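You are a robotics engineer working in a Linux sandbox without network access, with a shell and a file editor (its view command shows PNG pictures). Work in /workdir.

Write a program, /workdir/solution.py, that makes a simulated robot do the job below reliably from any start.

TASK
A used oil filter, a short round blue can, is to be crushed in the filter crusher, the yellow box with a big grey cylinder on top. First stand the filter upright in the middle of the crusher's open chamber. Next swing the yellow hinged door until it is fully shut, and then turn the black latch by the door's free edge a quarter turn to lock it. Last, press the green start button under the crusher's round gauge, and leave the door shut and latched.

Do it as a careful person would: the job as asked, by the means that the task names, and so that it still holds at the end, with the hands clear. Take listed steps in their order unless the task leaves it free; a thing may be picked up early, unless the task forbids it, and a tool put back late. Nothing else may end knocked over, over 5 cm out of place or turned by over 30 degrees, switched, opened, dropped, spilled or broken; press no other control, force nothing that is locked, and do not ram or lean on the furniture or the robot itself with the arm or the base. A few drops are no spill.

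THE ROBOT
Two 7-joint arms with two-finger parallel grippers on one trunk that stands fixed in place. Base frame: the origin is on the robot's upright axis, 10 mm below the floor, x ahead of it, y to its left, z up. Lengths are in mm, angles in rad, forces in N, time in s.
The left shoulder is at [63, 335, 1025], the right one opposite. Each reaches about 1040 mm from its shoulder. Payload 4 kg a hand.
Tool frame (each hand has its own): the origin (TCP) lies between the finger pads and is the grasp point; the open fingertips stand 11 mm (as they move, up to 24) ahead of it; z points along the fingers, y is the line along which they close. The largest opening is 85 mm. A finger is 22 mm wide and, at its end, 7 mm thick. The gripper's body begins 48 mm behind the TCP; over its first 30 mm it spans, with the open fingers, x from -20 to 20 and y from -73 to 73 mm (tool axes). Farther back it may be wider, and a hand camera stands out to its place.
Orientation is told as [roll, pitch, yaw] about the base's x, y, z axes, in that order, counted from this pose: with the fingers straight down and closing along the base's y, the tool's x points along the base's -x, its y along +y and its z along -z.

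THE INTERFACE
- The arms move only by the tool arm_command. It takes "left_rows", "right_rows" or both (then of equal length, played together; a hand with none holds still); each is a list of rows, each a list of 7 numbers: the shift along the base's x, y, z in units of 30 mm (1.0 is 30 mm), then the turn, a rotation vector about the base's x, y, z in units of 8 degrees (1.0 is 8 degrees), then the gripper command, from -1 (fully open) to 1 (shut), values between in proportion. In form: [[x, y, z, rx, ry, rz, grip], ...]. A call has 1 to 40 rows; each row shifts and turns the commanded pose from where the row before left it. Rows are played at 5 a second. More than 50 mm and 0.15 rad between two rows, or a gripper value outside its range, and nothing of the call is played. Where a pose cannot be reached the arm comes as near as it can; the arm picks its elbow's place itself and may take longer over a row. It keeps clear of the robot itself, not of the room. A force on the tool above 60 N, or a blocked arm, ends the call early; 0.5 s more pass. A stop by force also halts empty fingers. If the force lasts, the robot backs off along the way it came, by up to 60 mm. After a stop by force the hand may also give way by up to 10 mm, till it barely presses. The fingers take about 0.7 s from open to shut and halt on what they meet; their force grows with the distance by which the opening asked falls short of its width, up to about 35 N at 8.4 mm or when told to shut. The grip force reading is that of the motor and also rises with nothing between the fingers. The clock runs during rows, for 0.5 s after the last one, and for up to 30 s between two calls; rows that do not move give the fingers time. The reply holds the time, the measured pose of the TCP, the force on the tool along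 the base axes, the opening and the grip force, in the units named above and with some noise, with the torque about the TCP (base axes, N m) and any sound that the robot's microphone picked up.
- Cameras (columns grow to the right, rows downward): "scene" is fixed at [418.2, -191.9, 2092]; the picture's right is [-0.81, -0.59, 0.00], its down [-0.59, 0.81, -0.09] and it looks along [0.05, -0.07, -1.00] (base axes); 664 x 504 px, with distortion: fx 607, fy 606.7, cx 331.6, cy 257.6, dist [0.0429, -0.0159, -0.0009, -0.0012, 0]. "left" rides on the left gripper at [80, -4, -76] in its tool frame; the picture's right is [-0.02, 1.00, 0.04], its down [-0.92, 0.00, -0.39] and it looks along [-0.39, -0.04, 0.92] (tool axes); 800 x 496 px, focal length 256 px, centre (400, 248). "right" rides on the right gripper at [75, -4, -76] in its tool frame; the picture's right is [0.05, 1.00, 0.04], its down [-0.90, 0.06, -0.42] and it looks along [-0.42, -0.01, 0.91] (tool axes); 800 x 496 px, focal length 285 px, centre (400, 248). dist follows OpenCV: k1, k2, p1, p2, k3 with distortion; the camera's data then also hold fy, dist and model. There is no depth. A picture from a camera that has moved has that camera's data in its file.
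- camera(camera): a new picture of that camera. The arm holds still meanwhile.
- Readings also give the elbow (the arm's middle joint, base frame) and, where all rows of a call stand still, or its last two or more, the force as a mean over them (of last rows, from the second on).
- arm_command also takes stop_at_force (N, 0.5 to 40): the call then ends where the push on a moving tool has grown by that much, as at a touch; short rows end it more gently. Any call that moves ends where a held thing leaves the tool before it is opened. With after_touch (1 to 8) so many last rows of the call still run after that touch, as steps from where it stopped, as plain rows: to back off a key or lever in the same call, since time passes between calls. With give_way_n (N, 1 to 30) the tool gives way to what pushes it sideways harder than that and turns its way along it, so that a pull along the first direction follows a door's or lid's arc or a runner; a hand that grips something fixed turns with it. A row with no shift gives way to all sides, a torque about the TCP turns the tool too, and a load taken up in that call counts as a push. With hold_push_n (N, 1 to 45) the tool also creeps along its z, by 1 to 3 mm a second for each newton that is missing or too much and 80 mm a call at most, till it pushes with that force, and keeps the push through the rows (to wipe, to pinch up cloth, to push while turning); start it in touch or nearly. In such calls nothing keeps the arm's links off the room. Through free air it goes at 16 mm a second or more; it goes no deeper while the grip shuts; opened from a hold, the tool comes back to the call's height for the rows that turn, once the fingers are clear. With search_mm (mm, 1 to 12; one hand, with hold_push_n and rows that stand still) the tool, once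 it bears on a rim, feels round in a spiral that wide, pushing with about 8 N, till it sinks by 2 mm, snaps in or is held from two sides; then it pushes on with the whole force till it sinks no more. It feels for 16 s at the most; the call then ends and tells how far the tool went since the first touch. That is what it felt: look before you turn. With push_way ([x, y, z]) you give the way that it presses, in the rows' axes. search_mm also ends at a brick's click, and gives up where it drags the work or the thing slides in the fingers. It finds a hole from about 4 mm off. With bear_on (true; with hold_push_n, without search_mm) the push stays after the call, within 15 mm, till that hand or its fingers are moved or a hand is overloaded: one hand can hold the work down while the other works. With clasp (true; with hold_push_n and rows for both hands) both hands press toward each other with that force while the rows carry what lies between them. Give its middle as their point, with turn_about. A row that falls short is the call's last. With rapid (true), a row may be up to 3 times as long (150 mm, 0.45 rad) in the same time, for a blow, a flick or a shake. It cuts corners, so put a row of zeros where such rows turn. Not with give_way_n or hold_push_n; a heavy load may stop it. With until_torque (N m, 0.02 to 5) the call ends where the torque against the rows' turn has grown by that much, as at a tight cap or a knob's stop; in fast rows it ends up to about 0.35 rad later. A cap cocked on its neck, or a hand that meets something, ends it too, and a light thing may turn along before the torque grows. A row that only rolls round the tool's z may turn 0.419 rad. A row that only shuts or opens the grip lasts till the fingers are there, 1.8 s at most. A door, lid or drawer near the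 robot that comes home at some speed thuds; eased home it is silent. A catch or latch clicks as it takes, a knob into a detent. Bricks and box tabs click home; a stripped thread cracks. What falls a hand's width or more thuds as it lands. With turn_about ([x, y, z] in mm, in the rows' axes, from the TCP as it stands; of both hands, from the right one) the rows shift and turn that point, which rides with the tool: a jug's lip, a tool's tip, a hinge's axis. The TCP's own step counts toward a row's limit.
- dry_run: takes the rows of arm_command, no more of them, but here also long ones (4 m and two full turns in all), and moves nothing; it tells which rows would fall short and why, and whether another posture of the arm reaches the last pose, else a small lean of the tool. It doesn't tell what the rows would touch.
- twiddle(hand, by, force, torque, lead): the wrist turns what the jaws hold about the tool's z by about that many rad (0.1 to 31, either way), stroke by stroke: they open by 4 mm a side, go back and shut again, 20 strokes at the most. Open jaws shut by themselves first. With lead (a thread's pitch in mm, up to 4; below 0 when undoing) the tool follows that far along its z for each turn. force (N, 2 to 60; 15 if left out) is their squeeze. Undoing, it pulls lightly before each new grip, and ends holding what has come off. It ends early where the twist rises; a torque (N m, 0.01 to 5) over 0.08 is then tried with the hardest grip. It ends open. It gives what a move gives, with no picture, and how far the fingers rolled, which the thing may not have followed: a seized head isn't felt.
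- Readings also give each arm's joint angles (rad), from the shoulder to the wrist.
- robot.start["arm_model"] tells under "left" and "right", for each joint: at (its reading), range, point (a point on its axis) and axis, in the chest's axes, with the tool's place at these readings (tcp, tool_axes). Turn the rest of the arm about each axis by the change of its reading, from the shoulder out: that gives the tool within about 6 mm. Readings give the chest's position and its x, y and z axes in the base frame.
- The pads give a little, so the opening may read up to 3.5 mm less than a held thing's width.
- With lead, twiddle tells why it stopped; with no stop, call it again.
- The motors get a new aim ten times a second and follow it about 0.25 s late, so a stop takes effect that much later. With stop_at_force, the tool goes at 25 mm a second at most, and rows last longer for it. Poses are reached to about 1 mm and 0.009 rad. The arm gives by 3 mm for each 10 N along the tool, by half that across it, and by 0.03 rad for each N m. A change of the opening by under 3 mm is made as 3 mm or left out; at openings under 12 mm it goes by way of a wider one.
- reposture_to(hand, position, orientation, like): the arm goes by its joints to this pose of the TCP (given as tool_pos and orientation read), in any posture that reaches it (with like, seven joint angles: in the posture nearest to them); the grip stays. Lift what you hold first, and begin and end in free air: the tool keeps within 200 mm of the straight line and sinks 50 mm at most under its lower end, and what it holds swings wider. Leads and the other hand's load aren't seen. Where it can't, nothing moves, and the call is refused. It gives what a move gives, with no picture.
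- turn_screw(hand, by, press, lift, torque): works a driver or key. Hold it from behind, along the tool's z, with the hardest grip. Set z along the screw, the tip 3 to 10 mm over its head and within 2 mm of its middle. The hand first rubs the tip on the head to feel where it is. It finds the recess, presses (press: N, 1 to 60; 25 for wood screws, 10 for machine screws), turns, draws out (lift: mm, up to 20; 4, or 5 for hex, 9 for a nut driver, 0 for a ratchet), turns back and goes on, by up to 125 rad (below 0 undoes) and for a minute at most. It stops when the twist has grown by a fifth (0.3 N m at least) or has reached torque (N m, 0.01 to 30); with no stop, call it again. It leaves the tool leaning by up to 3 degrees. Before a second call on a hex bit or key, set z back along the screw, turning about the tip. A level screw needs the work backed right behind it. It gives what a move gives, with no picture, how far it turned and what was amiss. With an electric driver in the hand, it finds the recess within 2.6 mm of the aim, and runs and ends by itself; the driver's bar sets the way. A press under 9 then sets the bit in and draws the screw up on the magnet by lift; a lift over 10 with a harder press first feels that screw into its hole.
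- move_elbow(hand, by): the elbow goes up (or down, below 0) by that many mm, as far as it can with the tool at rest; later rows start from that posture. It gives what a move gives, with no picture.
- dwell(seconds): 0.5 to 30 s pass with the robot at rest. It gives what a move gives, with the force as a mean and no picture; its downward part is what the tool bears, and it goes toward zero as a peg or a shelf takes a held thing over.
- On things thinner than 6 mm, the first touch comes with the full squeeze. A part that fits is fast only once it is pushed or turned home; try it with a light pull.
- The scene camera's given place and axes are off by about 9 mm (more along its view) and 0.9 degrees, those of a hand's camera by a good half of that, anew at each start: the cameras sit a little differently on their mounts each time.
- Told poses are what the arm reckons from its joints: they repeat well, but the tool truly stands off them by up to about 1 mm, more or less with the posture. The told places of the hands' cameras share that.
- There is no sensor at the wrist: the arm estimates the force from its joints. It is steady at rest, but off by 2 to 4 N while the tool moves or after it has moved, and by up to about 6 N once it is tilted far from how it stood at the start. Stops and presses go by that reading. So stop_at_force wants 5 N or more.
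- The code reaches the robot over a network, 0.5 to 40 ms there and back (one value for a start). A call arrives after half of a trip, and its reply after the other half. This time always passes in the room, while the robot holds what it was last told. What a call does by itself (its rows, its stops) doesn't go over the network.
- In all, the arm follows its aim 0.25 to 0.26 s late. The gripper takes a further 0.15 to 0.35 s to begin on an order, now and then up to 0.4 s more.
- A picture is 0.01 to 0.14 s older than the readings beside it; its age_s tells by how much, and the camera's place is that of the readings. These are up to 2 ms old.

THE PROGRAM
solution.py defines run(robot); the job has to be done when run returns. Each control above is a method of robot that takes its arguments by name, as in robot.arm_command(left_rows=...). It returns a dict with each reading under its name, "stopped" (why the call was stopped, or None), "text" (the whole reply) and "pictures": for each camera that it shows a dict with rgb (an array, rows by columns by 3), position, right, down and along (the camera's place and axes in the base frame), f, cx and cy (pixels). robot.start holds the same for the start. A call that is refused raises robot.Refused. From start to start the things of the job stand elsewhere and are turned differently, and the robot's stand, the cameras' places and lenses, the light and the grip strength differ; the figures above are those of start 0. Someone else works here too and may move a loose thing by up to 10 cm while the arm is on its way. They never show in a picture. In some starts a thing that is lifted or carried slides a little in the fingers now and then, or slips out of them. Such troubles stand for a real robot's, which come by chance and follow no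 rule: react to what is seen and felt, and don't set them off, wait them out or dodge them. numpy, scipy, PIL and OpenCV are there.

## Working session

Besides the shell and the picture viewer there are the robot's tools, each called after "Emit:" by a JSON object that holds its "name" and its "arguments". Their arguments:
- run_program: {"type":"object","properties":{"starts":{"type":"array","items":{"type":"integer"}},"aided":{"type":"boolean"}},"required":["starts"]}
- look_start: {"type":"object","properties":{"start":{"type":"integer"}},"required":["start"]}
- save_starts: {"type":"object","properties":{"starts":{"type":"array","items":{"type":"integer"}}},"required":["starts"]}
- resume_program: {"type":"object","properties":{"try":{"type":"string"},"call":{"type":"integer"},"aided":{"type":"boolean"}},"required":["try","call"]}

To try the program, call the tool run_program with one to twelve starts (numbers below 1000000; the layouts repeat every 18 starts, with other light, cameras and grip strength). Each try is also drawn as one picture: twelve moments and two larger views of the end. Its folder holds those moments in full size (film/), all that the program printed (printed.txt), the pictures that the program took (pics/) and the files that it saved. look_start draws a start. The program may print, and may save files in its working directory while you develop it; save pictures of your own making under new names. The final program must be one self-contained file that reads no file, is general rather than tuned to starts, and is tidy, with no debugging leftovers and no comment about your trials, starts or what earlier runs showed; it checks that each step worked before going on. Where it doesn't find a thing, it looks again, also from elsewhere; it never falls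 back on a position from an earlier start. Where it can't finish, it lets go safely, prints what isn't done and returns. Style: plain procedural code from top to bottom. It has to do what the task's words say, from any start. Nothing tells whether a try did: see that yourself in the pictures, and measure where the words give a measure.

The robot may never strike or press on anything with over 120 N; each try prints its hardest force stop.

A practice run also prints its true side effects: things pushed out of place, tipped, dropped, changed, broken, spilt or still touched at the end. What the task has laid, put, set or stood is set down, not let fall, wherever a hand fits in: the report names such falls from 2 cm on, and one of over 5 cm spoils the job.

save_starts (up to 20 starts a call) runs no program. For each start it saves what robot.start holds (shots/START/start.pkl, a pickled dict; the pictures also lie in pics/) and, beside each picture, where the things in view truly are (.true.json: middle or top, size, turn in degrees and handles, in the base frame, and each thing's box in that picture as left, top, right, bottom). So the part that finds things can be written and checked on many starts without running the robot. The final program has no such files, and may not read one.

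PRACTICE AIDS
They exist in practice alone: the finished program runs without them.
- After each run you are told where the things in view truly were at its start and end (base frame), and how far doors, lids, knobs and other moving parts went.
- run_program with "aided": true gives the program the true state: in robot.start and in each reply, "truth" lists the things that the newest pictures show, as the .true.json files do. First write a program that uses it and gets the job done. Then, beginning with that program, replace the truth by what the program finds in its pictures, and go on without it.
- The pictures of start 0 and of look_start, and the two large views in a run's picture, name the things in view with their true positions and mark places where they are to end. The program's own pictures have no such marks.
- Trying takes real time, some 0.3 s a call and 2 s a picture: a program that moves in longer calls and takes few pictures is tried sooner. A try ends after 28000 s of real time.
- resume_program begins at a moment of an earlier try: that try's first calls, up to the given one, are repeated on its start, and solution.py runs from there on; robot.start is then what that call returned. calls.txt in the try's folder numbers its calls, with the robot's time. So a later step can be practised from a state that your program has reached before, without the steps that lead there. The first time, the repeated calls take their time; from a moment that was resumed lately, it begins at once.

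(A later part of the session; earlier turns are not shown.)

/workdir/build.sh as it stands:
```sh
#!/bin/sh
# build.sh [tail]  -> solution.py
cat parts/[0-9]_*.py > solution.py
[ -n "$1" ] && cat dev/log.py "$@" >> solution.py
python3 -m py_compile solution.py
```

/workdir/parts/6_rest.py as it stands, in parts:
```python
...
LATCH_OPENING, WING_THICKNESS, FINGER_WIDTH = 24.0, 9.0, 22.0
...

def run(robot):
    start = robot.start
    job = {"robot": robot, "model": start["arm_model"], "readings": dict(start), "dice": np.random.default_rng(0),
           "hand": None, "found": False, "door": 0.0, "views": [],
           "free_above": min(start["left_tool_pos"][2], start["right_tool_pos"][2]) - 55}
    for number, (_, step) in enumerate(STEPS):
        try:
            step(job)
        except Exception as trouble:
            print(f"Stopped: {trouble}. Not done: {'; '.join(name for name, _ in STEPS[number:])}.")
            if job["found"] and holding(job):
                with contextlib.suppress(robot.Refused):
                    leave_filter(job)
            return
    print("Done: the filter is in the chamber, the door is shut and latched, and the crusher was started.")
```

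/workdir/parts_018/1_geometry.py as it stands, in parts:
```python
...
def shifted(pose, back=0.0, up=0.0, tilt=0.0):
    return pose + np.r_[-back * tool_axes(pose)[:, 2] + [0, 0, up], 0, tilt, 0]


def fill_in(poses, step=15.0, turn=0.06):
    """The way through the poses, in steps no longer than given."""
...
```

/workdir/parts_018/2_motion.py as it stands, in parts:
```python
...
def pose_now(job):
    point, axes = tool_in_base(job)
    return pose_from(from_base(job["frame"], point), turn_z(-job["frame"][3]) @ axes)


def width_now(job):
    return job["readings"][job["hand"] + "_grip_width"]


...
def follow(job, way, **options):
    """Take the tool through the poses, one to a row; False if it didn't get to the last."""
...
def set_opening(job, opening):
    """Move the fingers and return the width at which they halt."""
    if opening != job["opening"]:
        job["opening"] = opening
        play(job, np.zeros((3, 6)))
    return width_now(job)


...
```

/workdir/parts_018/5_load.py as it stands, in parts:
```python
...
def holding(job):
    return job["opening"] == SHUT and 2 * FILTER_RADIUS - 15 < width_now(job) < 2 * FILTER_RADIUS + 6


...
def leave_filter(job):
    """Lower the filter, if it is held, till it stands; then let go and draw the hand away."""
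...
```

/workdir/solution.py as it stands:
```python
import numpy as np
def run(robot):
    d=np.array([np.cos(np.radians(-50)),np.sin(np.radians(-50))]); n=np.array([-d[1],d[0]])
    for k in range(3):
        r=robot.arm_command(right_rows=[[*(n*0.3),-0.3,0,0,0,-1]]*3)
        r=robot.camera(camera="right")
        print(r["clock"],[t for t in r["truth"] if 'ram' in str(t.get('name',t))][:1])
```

```bash
cd /workdir && ./build.sh && wc solution.py && python3 -m pyflakes solution.py 2>&1 | head; awk 'length>120' solution.py; grep -n "open(\|pickle\|truth\|imwrite\|print(" solution.py; cat parts/3_vision.py; sed -n '/^def latch_options/,/^def button_options/p' solution.py
```

```text
 1155  7191 56902 solution.py
python3.13: No module named pyflakes
1150:            print(f"Stopped: {trouble}. Not done: {'; '.join(name for name, _ in STEPS[number:])}.")
1155:    print("Done: the filter is in the chamber, the door is shut and latched, and the crusher was started.")


# ---------------------------------------------------------------- seeing

YELLOW, LIGHT, GREEN = (1.0, 0.0, -1.0), (0.33, 0.34, 0.33), (-1.0, 1.0, 0.0)


def straight_edge(start, end, inward, colour, count):
    """Marks on an edge: for each its place, a step along the edge, a step to the coloured side, and that colour."""
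    points = np.linspace(start, end, count)
    along = (points[-1] - points[0]) / np.linalg.norm(points[-1] - points[0])
    return np.array([points, points + along, points + inward, np.tile(colour, (count, 1))])


def round_edge(centre, radius, degrees, colour):
    outward = np.c_[0 * degrees, np.cos(degrees * DEG), np.sin(degrees * DEG)]
    points, along = centre + radius * outward, np.cross([1, 0, 0], outward)
    return np.array([points, points + along, points - outward, np.tile(colour, (len(points), 1))])


CRUSHER_MARKS = np.concatenate([
    straight_edge((-120, -100, -30), (-120, 80, -30), (0, 0, 1), YELLOW, 12),           # foot of the front
    straight_edge((-120, -109.1, -20), (-120, -109.1, 140), (0, 1, 0), YELLOW, 12),     # beside the control box
    straight_edge((-115, 109.1, 208.9), (-70, 109.1, 208.9), (0, -1, -1), YELLOW, 6),   # side of the roof
    straight_edge((-120, -85, 196), (-120, 85, 196), (0, 0, 1), LIGHT, 12),             # top of the opening
    straight_edge((-120, -94.5, 60), (-120, -94.5, 185), (0, -1, 0), LIGHT, 8),         # its sides
    straight_edge((-120, 94.5, 60), (-120, 94.5, 185), (0, 1, 0), LIGHT, 8),
    straight_edge((-120.6, -134, 57.9), (-120.6, -175, 57.9), (0, 0, 1), LIGHT, 6),     # label under the gauge
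    round_edge(GAUGE, 27.4, np.arange(0, 360, 20), LIGHT),
    round_edge(BUTTON, 11.3, np.arange(180, 361, 20), GREEN),
], axis=1)

# The light grey flanks of the open finger pads, in the tool frame.
PAD_MARKS = np.concatenate([edge for side in (1, -1) for edge in (
    straight_edge((11, side * 44.2, -22), (11, side * 44.2, 6), (0, side, 0), LIGHT, 6),
    straight_edge((11, side * 49.4, -22), (11, side * 49.4, -8), (0, -side, 0), LIGHT, 4),
    straight_edge((11, side * 45.3, -25.7), (11, side * 48.3, -25.7), (0, 0, 1), LIGHT, 4))], axis=1)


def camera_axes(picture):
    return np.column_stack([picture["right"], picture["down"], picture["along"]])


def view_of(picture, tool=None):
    return {"image": cv2.GaussianBlur(np.asarray(picture["rgb"], np.float32), (0, 0), 0.7), "tool": tool,
            "place": np.array(picture["position"], float), "axes": camera_axes(picture),
            "focal": picture["f"], "centre": np.array([picture["cx"], picture["cy"]])}


def look(job):
    """Let the arm settle and take a picture with the working hand."""
    keep(job, job["robot"].dwell(seconds=0.6))
    return view_of(job["robot"].camera(camera=job["hand"])["pictures"][job["hand"]], tool_in_base(job))


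def true_camera(view, fix):
    """The camera's place and axes, corrected by a shift and a turn in its own axes."""
    return view["place"] + view["axes"] @ fix[:3], view["axes"] @ Rotation.from_rotvec(fix[3:]).as_matrix()


def project(view, fix, base_points):
    place, axes = true_camera(view, fix)
    seen = (base_points - place) @ axes
    return view["centre"] + view["focal"] * seen[..., :2] / np.maximum(seen[..., 2:], 5)


def pixels_of(job, view, points):
    return project(view, job["camera_fix"], to_base(job["frame"], points))


def sight_line(view, fix, pixel):
    place, axes = true_camera(view, fix)
    way = axes @ np.r_[(pixel - view["centre"]) / view["focal"], 1]
    return place, way / np.linalg.norm(way)


def sample(image, pixels):
    """The image's values at an array of pixel places; zero outside of it."""
    flat = np.clip(pixels, -99, 9999).reshape(-1, pixels.shape[-2], 2).astype(np.float32)
    return cv2.remap(image, flat, None, cv2.INTER_LINEAR).reshape(pixels.shape[:-1] + image.shape[2:])


def unhidden(view, fix):
    """A mask that is 1 where neither the open fingers nor the picture's rim are in the way."""
    mask = np.zeros(view["image"].shape[:2], np.float32)
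    mask[3:-3, 3:-3] = 1
    point, axes = view["tool"]
    link = np.vstack([corners((-20, 33, -24), (20, 62, -24)), corners((-20, 15, -72), (20, 82, -72))])
    for part in (corners((-13, 33, -34), (13, 58, 17)), link, corners((-20, 0, -70), (20, 40, -50))):
        for side in (1, -1):
            outline = project(view, fix, point + (part * [1, side, 1]) @ axes.T)
            cv2.fillConvexPoly(mask, cv2.convexHull(outline.astype(np.int32)), 0)
    return mask


def blobs(mask, smallest):
    """The mask's patches as (centre, mask of the patch), the largest first."""
    _, labels, stats, centres = cv2.connectedComponentsWithStats(mask.astype(np.uint8))
    areas = stats[:, cv2.CC_STAT_AREA]
    return [(centres[index], labels == index) for index in np.argsort(-areas) if index and areas[index] >= smallest]


def mark_pixels(view, fix, base_marks):
    """Where marks fall in the picture, and their unit normals toward the coloured side."""
    pixels, ahead, inside = np.moveaxis(project(view, fix, base_marks), -3, 0)
    normals = (ahead - pixels)[..., ::-1] * [1, -1]
    normals *= np.sign(((inside - pixels) * normals).sum(-1, keepdims=True))
    return pixels, normals / (np.linalg.norm(normals, axis=-1, keepdims=True) + 1e-9)


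def contrast(view, pixels, normals, colours, reach):
    """How plainly, up to 1, the picture shows each expected edge within a few pixels."""
    inside, outside = sample(view["image"], pixels + reach * normals), sample(view["image"], pixels - reach * normals)
    return np.tanh(3 * ((inside - outside) * colours).sum(-1) / ((inside + outside).mean(-1) + 20))


def trace_edges(view, pixels, normals, colours, reach):
    """The steepest step in colour along each normal, and whether it is a clear one."""
    offsets = np.arange(-reach - 1, reach + 1.01, 0.125)
    values = (sample(view["image"], pixels[:, None] + offsets[:, None] * normals[:, None]) * colours[:, None]).sum(-1)
    steps = values[:, 12:] - values[:, :-12]
    best = steps.argmax(1)
    clear = (steps.max(1) > 4) & (best > 0) & (best < steps.shape[1] - 1)
    return pixels + offsets[best + 6, None] * normals, clear


def pad_marks(view):
    point, axes = view["tool"]
    return point + PAD_MARKS[:3] @ axes.T


def fix_from_pads(view):
    """Roughly how far the camera truly sits from its told place, judged by where it sees the finger pads."""
    shifts = np.array(list(itertools.product(np.arange(-12, 12.1), np.arange(-12, 12.1), np.arange(-21, 21.1, 1.5))))
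    pixels, normals = mark_pixels(view, np.zeros(6), pad_marks(view) - (shifts @ view["axes"].T)[:, None, None])
    return np.r_[shifts[contrast(view, pixels, normals, PAD_MARKS[3], 3).mean(1).argmax()], 0, 0, 0]


def fit_crusher(views, frame, fix, reaches):
    """Refine the crusher's frame and the camera's correction together; also gives the share of marks that fit."""
    def misses(values, traces):
        marks = to_base(values[:4], CRUSHER_MARKS[0])
        return np.concatenate([
            ((project(view, values[4:], np.vstack([marks, pad_marks(view)[0]])) - seen) * normals).sum(1)[clear]
            for view, (seen, normals, clear) in zip(views, traces)])

    values = np.r_[frame, fix]
    units = np.array([1, 1, 1, 0.003, 1, 1, 1, 0.002, 0.002, 0.002])
    colours = np.vstack([CRUSHER_MARKS[3], PAD_MARKS[3]])
    on_crusher = np.arange(len(colours)) < CRUSHER_MARKS.shape[1]
    for reach in reaches:
        traces = []
        for view in views:
            marks = np.concatenate([to_base(values[:4], CRUSHER_MARKS[:3]), pad_marks(view)], axis=1)
            pixels, normals = mark_pixels(view, values[4:], marks)
            seen, clear = trace_edges(view, pixels, normals, colours, reach)
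            traces.append((seen, normals, clear & ((sample(unhidden(view, values[4:]), pixels) == 1) | ~on_crusher)))
        values = least_squares(lambda trial: np.r_[misses(trial, traces), np.tile(0.05 * (trial / units)[4:], 25)],
                               values, x_scale=units, loss="cauchy", f_scale=max(0.4, reach / 6), max_nfev=15).x
    counted = np.concatenate([on_crusher[clear] for _, _, clear in traces])
    fitting = (np.abs(misses(values, traces))[counted] < 1).sum()
    return values[:4], values[4:], fitting / (len(views) * on_crusher.sum())


def spot_crusher(view):
    """Try each green spot as the start button; the crusher's frame and the camera's correction, or None."""
    red, green, blue = np.moveaxis(view["image"], -1, 0)
    fix = fix_from_pads(view)
    found = []
    for centre, _ in blobs((green > 1.35 * red + 6) & (green > 1.12 * blue + 3), 12)[:8]:
        place, way = sight_line(view, fix, centre)
        distances, sides = (grid.ravel() for grid in np.meshgrid(np.geomspace(250, 1000, 110), np.arange(-60, 61, 3)))
        yaws = np.arctan2(way[1], way[0]) + sides * DEG
        turns = turn_z(yaws)
        origins = place + distances[:, None] * way - turns @ (BUTTON + [3, 0, 0])
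        marks = origins[:, None, None] + CRUSHER_MARKS[:3] @ turns.transpose(0, 2, 1)[:, None]
        scores = contrast(view, *mark_pixels(view, fix, marks), CRUSHER_MARKS[3], 2.5).mean(1)
        best = scores.argmax()
        if scores[best] > 0.25:
            found.append(fit_crusher([view], np.r_[origins[best], yaws[best]], fix, (4, 3, 2)) + (scores[best],))
    found = [entry for entry in found if entry[2] > 0.5]
    return max(found, key=lambda entry: entry[2] + entry[3])[:2] if found else None


def crusher_bearings(job):
    """Directions from the robot in which to look: yellow things in the scene picture first, then a sweep."""
    view = view_of(job["robot"].start["pictures"]["scene"])
    red, green, blue = np.moveaxis(view["image"], -1, 0)
    yellow = (red > 50) & (blue < 0.38 * red) & (green > 0.48 * red) & (green < 1.05 * red)
    guesses = []
    for centre, _ in blobs(cv2.dilate(yellow.astype(np.uint8), np.ones((13, 13), np.uint8)), 3000):
        place, way = sight_line(view, np.zeros(6), centre)
        point = place + way * (job["free_above"] - 120 - place[2]) / min(way[2], -0.1)
        off_centre = np.linalg.norm(np.cross(point - place, view["axes"][:, 2]))
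        guesses.append((np.hypot(*point[:2]) + off_centre, np.arctan2(point[1], point[0])))
    return [bearing for _, bearing in sorted(guesses)[:2]] + [degrees * DEG for degrees in (-10, -45, -75, 25, 65)]


def outline_score(job, view, free, solid, colour):
    """How plainly the picture shows the outline of a convex solid that is given by its corners."""
    hull = cv2.convexHull(pixels_of(job, view, solid).astype(np.float32))[:, 0]
    sides = np.roll(hull, -1, axis=0) - hull
    lengths = np.linalg.norm(sides, axis=1)
    pixels = hull[:, None] + np.linspace(0.05, 0.95, 16)[:, None] * sides[:, None]
    normals = (sides[:, ::-1] * [-1, 1] / lengths[:, None])[:, None]
    shown = sum(contrast(view, pixels, normals, colour, reach) for reach in (0.8, 2.5)) / 2 * sample(free, pixels)
    return shown.mean(1) @ lengths / lengths.sum()


def door_angle(job, views):
    """How far the door stands open, and how plainly its outline shows there."""
    angles = np.arange(-2, 116, 0.25) * DEG
    leaves = HINGE + corners(*DOOR_BOXES[0]) @ turn_z(angles)
    scores = np.zeros(len(angles))
    for view in views:
        free = unhidden(view, job["camera_fix"])
        scores += [outline_score(job, view, free, leaf, YELLOW) / len(views) for leaf in leaves]
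    return angles[scores.argmax()], scores.max()


def needle_turn(job, view):
    """How far the gauge's red needle stands from its zero."""
    turns = np.arange(0, 240, 3) * DEG
    ways = np.c_[0 * turns, np.sin(135 * DEG - turns), np.cos(135 * DEG - turns)]
    colours = sample(view["image"], pixels_of(job, view, GAUGE + ways[:, None] * np.linspace(8, 20, 9)[:, None]))
    return turns[((colours[..., 0] - colours[..., 1]) / (colours.sum(-1) + 60)).mean(1).argmax()]


def filter_points(state, count=32):
    """Points round a filter whose state is [x, y, z of its middle, heading, lean toward the heading]."""
    around = np.linspace(0, 2 * np.pi, count, endpoint=False)
    points = np.vstack([np.c_[radius * np.cos(around), radius * np.sin(around), np.full(count, height)]
                        for radius, height in FILTER_RINGS]) - [0, 0, FILTER_HEIGHT / 2]
    return state[:3] + Rotation.from_euler("ZY", state[3:]).apply(points)


def blueness(view):
    red, green, blue = np.moveaxis(view["image"], -1, 0)
    return (blue - (red + green) / 2) / (red + green + blue + 20)


def blue_patches(job, view):
    """Blue patches, grown to where the hue changes, as (centre, mask, the outline where the hand doesn't cut it)."""
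    image, free = view["image"], unhidden(view, job["camera_fix"])
    hues = 128 + 600 * (image - image.mean(-1, keepdims=True)) / (image.sum(-1, keepdims=True) + 40)
    enlarged = cv2.resize(hues, None, fx=2, fy=2, interpolation=cv2.INTER_CUBIC).clip(0, 255).astype(np.uint8)
    blue = (blueness(view) > 0.09) & (image[..., 2] > 1.35 * image[..., 0]) & (free > 0)
    square = np.ones((5, 5), np.uint8)
    patches = []
    for centre, core in blobs(cv2.morphologyEx(blue.astype(np.uint8), cv2.MORPH_OPEN, square), 150)[:5]:
        outside = cv2.distanceTransform((~core).astype(np.uint8), cv2.DIST_L2, 3) > 4 + np.sqrt(core.sum()) / 8
        seeds = np.kron(cv2.erode(core.astype(np.uint8), square) + 2 * outside, np.ones((2, 2))).astype(np.int32)
        mask = np.pad(cv2.watershed(enlarged, seeds)[1:-1, 1:-1] != 2, 1)
        outlines, _ = cv2.findContours(mask.astype(np.uint8), cv2.RETR_EXTERNAL, cv2.CHAIN_APPROX_NONE)
        outline = (max(outlines, key=cv2.contourArea)[::2, 0] - 0.5) / 2
        outline = outline[sample(free, outline) == 1]
        if len(outline) > 25:
            patches.append((centre, mask[::2, ::2] & (free > 0), outline))
    return patches


def fit_filter(job, view, patch, state, free_values):
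    """Fit the filter's outline to a patch by the listed values of its state; gives (match up to 1, state)."""
    _, mask, outline = patch
    around = np.linspace(0, 2 * np.pi, 120, endpoint=False)
    ways = np.array([np.cos(around), np.sin(around)])
    state = np.array(state, float)
    slack = 1 + np.sqrt(mask.sum()) / 55

    def misses(values):
        state[free_values] = values
        return (outline @ ways - (pixels_of(job, view, filter_points(state)) @ ways).max(0)).max(1)

    units = np.array([1, 1, 1, 0.03, 0.03])[free_values]
    for width in (4 * slack, 0.5 * slack):
        fit = least_squares(misses, state[free_values], x_scale=units, loss="cauchy", f_scale=width, max_nfev=25)
        miss = misses(fit.x)
    free, pixels = unhidden(view, job["camera_fix"]), pixels_of(job, view, filter_points(state))
    drawn = cv2.fillConvexPoly(np.zeros_like(free), cv2.convexHull(np.round(pixels).astype(np.int32)), 1) * free > 0
    overlap = (drawn & mask).sum() / (drawn | mask).sum()
    return (np.abs(miss) < slack).mean() * overlap * (0.4 + 0.6 * sample(free, pixels).mean()), state


def in_chamber(place):
    return abs(place[0]) < 120 and abs(place[1]) < 110


def on_bench(place):
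    return -480 < place[0] < 120 and abs(place[1]) < 350 and not in_chamber(place)


def resting(x, y, level, heading=0.0, lean=0.0):
    """The state of a filter that rests on a surface at the given level."""
    return np.array([x, y, level + FILTER_HEIGHT / 2 * np.cos(lean) + FILTER_RADIUS * np.sin(lean), heading, lean])


def best_fit(fits, least):
    match, state = max(fits, key=lambda fit: fit[0], default=(0, None))
    return state if match > least else None


def see_filter(job, views, least):
    """The state of the filter where it stands, leans or lies on the bench or in the chamber, or None."""
    fits = []
    for view in views:
        for patch, level in itertools.product(blue_patches(job, view), (BENCH, 0.0)):
            place, way = sight_line(view, job["camera_fix"], patch[0])
            rise = job["frame"][2] + level + FILTER_HEIGHT / 2 - place[2]
            x, y, _ = from_base(job["frame"], place + way * rise / min(way[2], -0.05))
            tried = [fit_filter(job, view, patch, resting(x, y, level), [0, 1])]
            if tried[0][0] < 0.75 and (on_bench((x, y)) or in_chamber((x, y))):
                lying = [fit_filter(job, view, patch, resting(x, y, level, heading * DEG, 90 * DEG), [0, 1, 3])
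                         for heading in range(0, 360, 60)]
                on_sill = [fit_filter(job, view, patch, resting(x, y, level, heading * DEG, lean * DEG), [0, 1])
                           for heading, lean in itertools.product((0, 155, 180, 205), (27, 39)) if -210 < x < -120]
                tried += [(match - 0.15, state) for match, state in lying + on_sill if match > 0.72]
            fits += [fit for fit in tried if (on_bench if level == BENCH else in_chamber)(fit[1])]
    return best_fit(fits, least)
def latch_options(job, turned):
    """Options for taking the latch by its wing, turning it on and leaving it; the hand may lean in the wing's plane."""
    balls, options = hand_balls(job, LATCH_OPENING), []
    angles = np.r_[np.linspace(turned, 93 * DEG, 20), np.r_[95:102:2] * DEG]
    turns = Rotation.from_rotvec(np.outer(angles, [-1, 0, 0])).as_matrix()
    for tilt, roll in itertools.product(np.r_[0:36:5, 38:48:2] * DEG, (0, np.pi)):
        depth = 7 - 11 * (np.cos(tilt) + np.sin(tilt))
        grasp = pose_with((0, 0, fingertip(SHUT) - 11), [*(LATCH + [depth, 0, 0]), 0, tilt, roll])
        poses = np.array([pose_from(LATCH + turn @ (grasp[:3] - LATCH), turn @ tool_axes(grasp)) for turn in turns])
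        turning, beyond = poses[:20], poses[20:]
        approach = fill_in([shifted(turning[0], back=45), turning[0]])
        way = np.vstack([approach, turning, fill_in([turning[-1], shifted(turning[-1], back=45)])])
        dislike = tilt + awkwardness(job, way, ball_gaps(job, balls, way, skip="latch"), 1)
        options.append((dislike, way, (approach, turning, beyond)))
    return liked_first(options)


def latch_turn(job, thickness):
    """How far the gripped latch has turned: as far as the hand, less the angle at which it wedges the pads apart."""
    _, y, z = tool_axes(pose_now(job))[:, 1]
    return (np.arctan2(-z, y) + 45 * DEG) % np.pi - 45 * DEG - (width_now(job) - thickness) / FINGER_WIDTH


def lock_latch(job):
    """Turn the latch a quarter turn; where a stiff one lags behind the hand, turn on till it has caught up."""
    turned, thickness = 0.0, WING_THICKNESS
    for enough in (88.5 * DEG, 87.5 * DEG, 85 * DEG):
        set_opening(job, LATCH_OPENING)
        ways = go_to_best(job, latch_options(job, turned))
        if ways is None:
            raise RuntimeError("the latch is out of the arm's reach")
        approach, turning, beyond = ways
        if follow(job, approach, stop_at_force=12) and 5 < set_opening(job, SHUT) < 20:
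            thickness = min(thickness, width_now(job))
            for stretch in [turning, *beyond[:, None]]:
                arrived = follow(job, stretch)
                if width_now(job) < 5:
                    break
                turned = latch_turn(job, thickness)
                if turned > enough or not arrived:
                    break
        set_opening(job, LATCH_OPENING)
        follow(job, fill_in([pose_now(job), shifted(pose_now(job), back=45)]))
        if turned > enough:
            return
    raise RuntimeError("the latch would not turn")


def button_options(job):
```

```bash
cd /workdir && python3 - <<'EOF'
from dev.sub import sub
sub('6_rest.py',[
('''def lock_latch(job):
''','''def leave_latch(job):
    set_opening(job, LATCH_OPENING)
    follow(job, fill_in([pose_now(job), shifted(pose_now(job), back=45)]))


def lock_latch(job):
'''),
('''        set_opening(job, LATCH_OPENING)
        follow(job, fill_in([pose_now(job), shifted(pose_now(job), back=45)]))
        if turned > enough:
''','''        leave_latch(job)
        if turned > enough:
'''),
('''def run(robot):
''','''def let_go(job):
    """Release whatever the fingers are shut on; the filter is set down first."""
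    with contextlib.suppress(job["robot"].Refused):
        if holding(job):
            leave_filter(job)
        elif job["opening"] == SHUT and width_now(job) > 5:
            leave_latch(job)


def run(robot):
'''),
('''            if job["found"] and holding(job):
                with contextlib.suppress(robot.Refused):
                    leave_filter(job)
''','''            let_go(job)
'''),
('''"hand": None, "found": False,''','''"hand": None, "opening": OPEN, "found": False,'''),
])
EOF
./build.sh && python3 -c "import solution" && tail -32 solution.py && md5sum solution.py
```

```text
        raise RuntimeError("the door has come open again")


# ---------------------------------------------------------------- the job

STEPS = [("find the crusher", find_crusher), ("stand the filter in the chamber", load_filter),
         ("shut the door", shut_door), ("lock the latch", lock_latch), ("press the start button", press_button),
         ("leave the door shut with the hands clear", stand_back)]


def let_go(job):
    """Release whatever the fingers are shut on; the filter is set down first."""
    with contextlib.suppress(job["robot"].Refused):
        if holding(job):
            leave_filter(job)
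        elif job["opening"] == SHUT and width_now(job) > 5:
            leave_latch(job)


def run(robot):
    start = robot.start
    job = {"robot": robot, "model": start["arm_model"], "readings": dict(start), "dice": np.random.default_rng(0),
           "hand": None, "opening": OPEN, "found": False, "door": 0.0, "views": [],
           "free_above": min(start["left_tool_pos"][2], start["right_tool_pos"][2]) - 55}
    for number, (_, step) in enumerate(STEPS):
        try:
            step(job)
        except Exception as trouble:
            print(f"Stopped: {trouble}. Not done: {'; '.join(name for name, _ in STEPS[number:])}.")
            let_go(job)
            return
    print("Done: the filter is in the chamber, the door is shut and latched, and the crusher was started.")
b4e50e710475ee5bc53265799deedf68  solution.py
```

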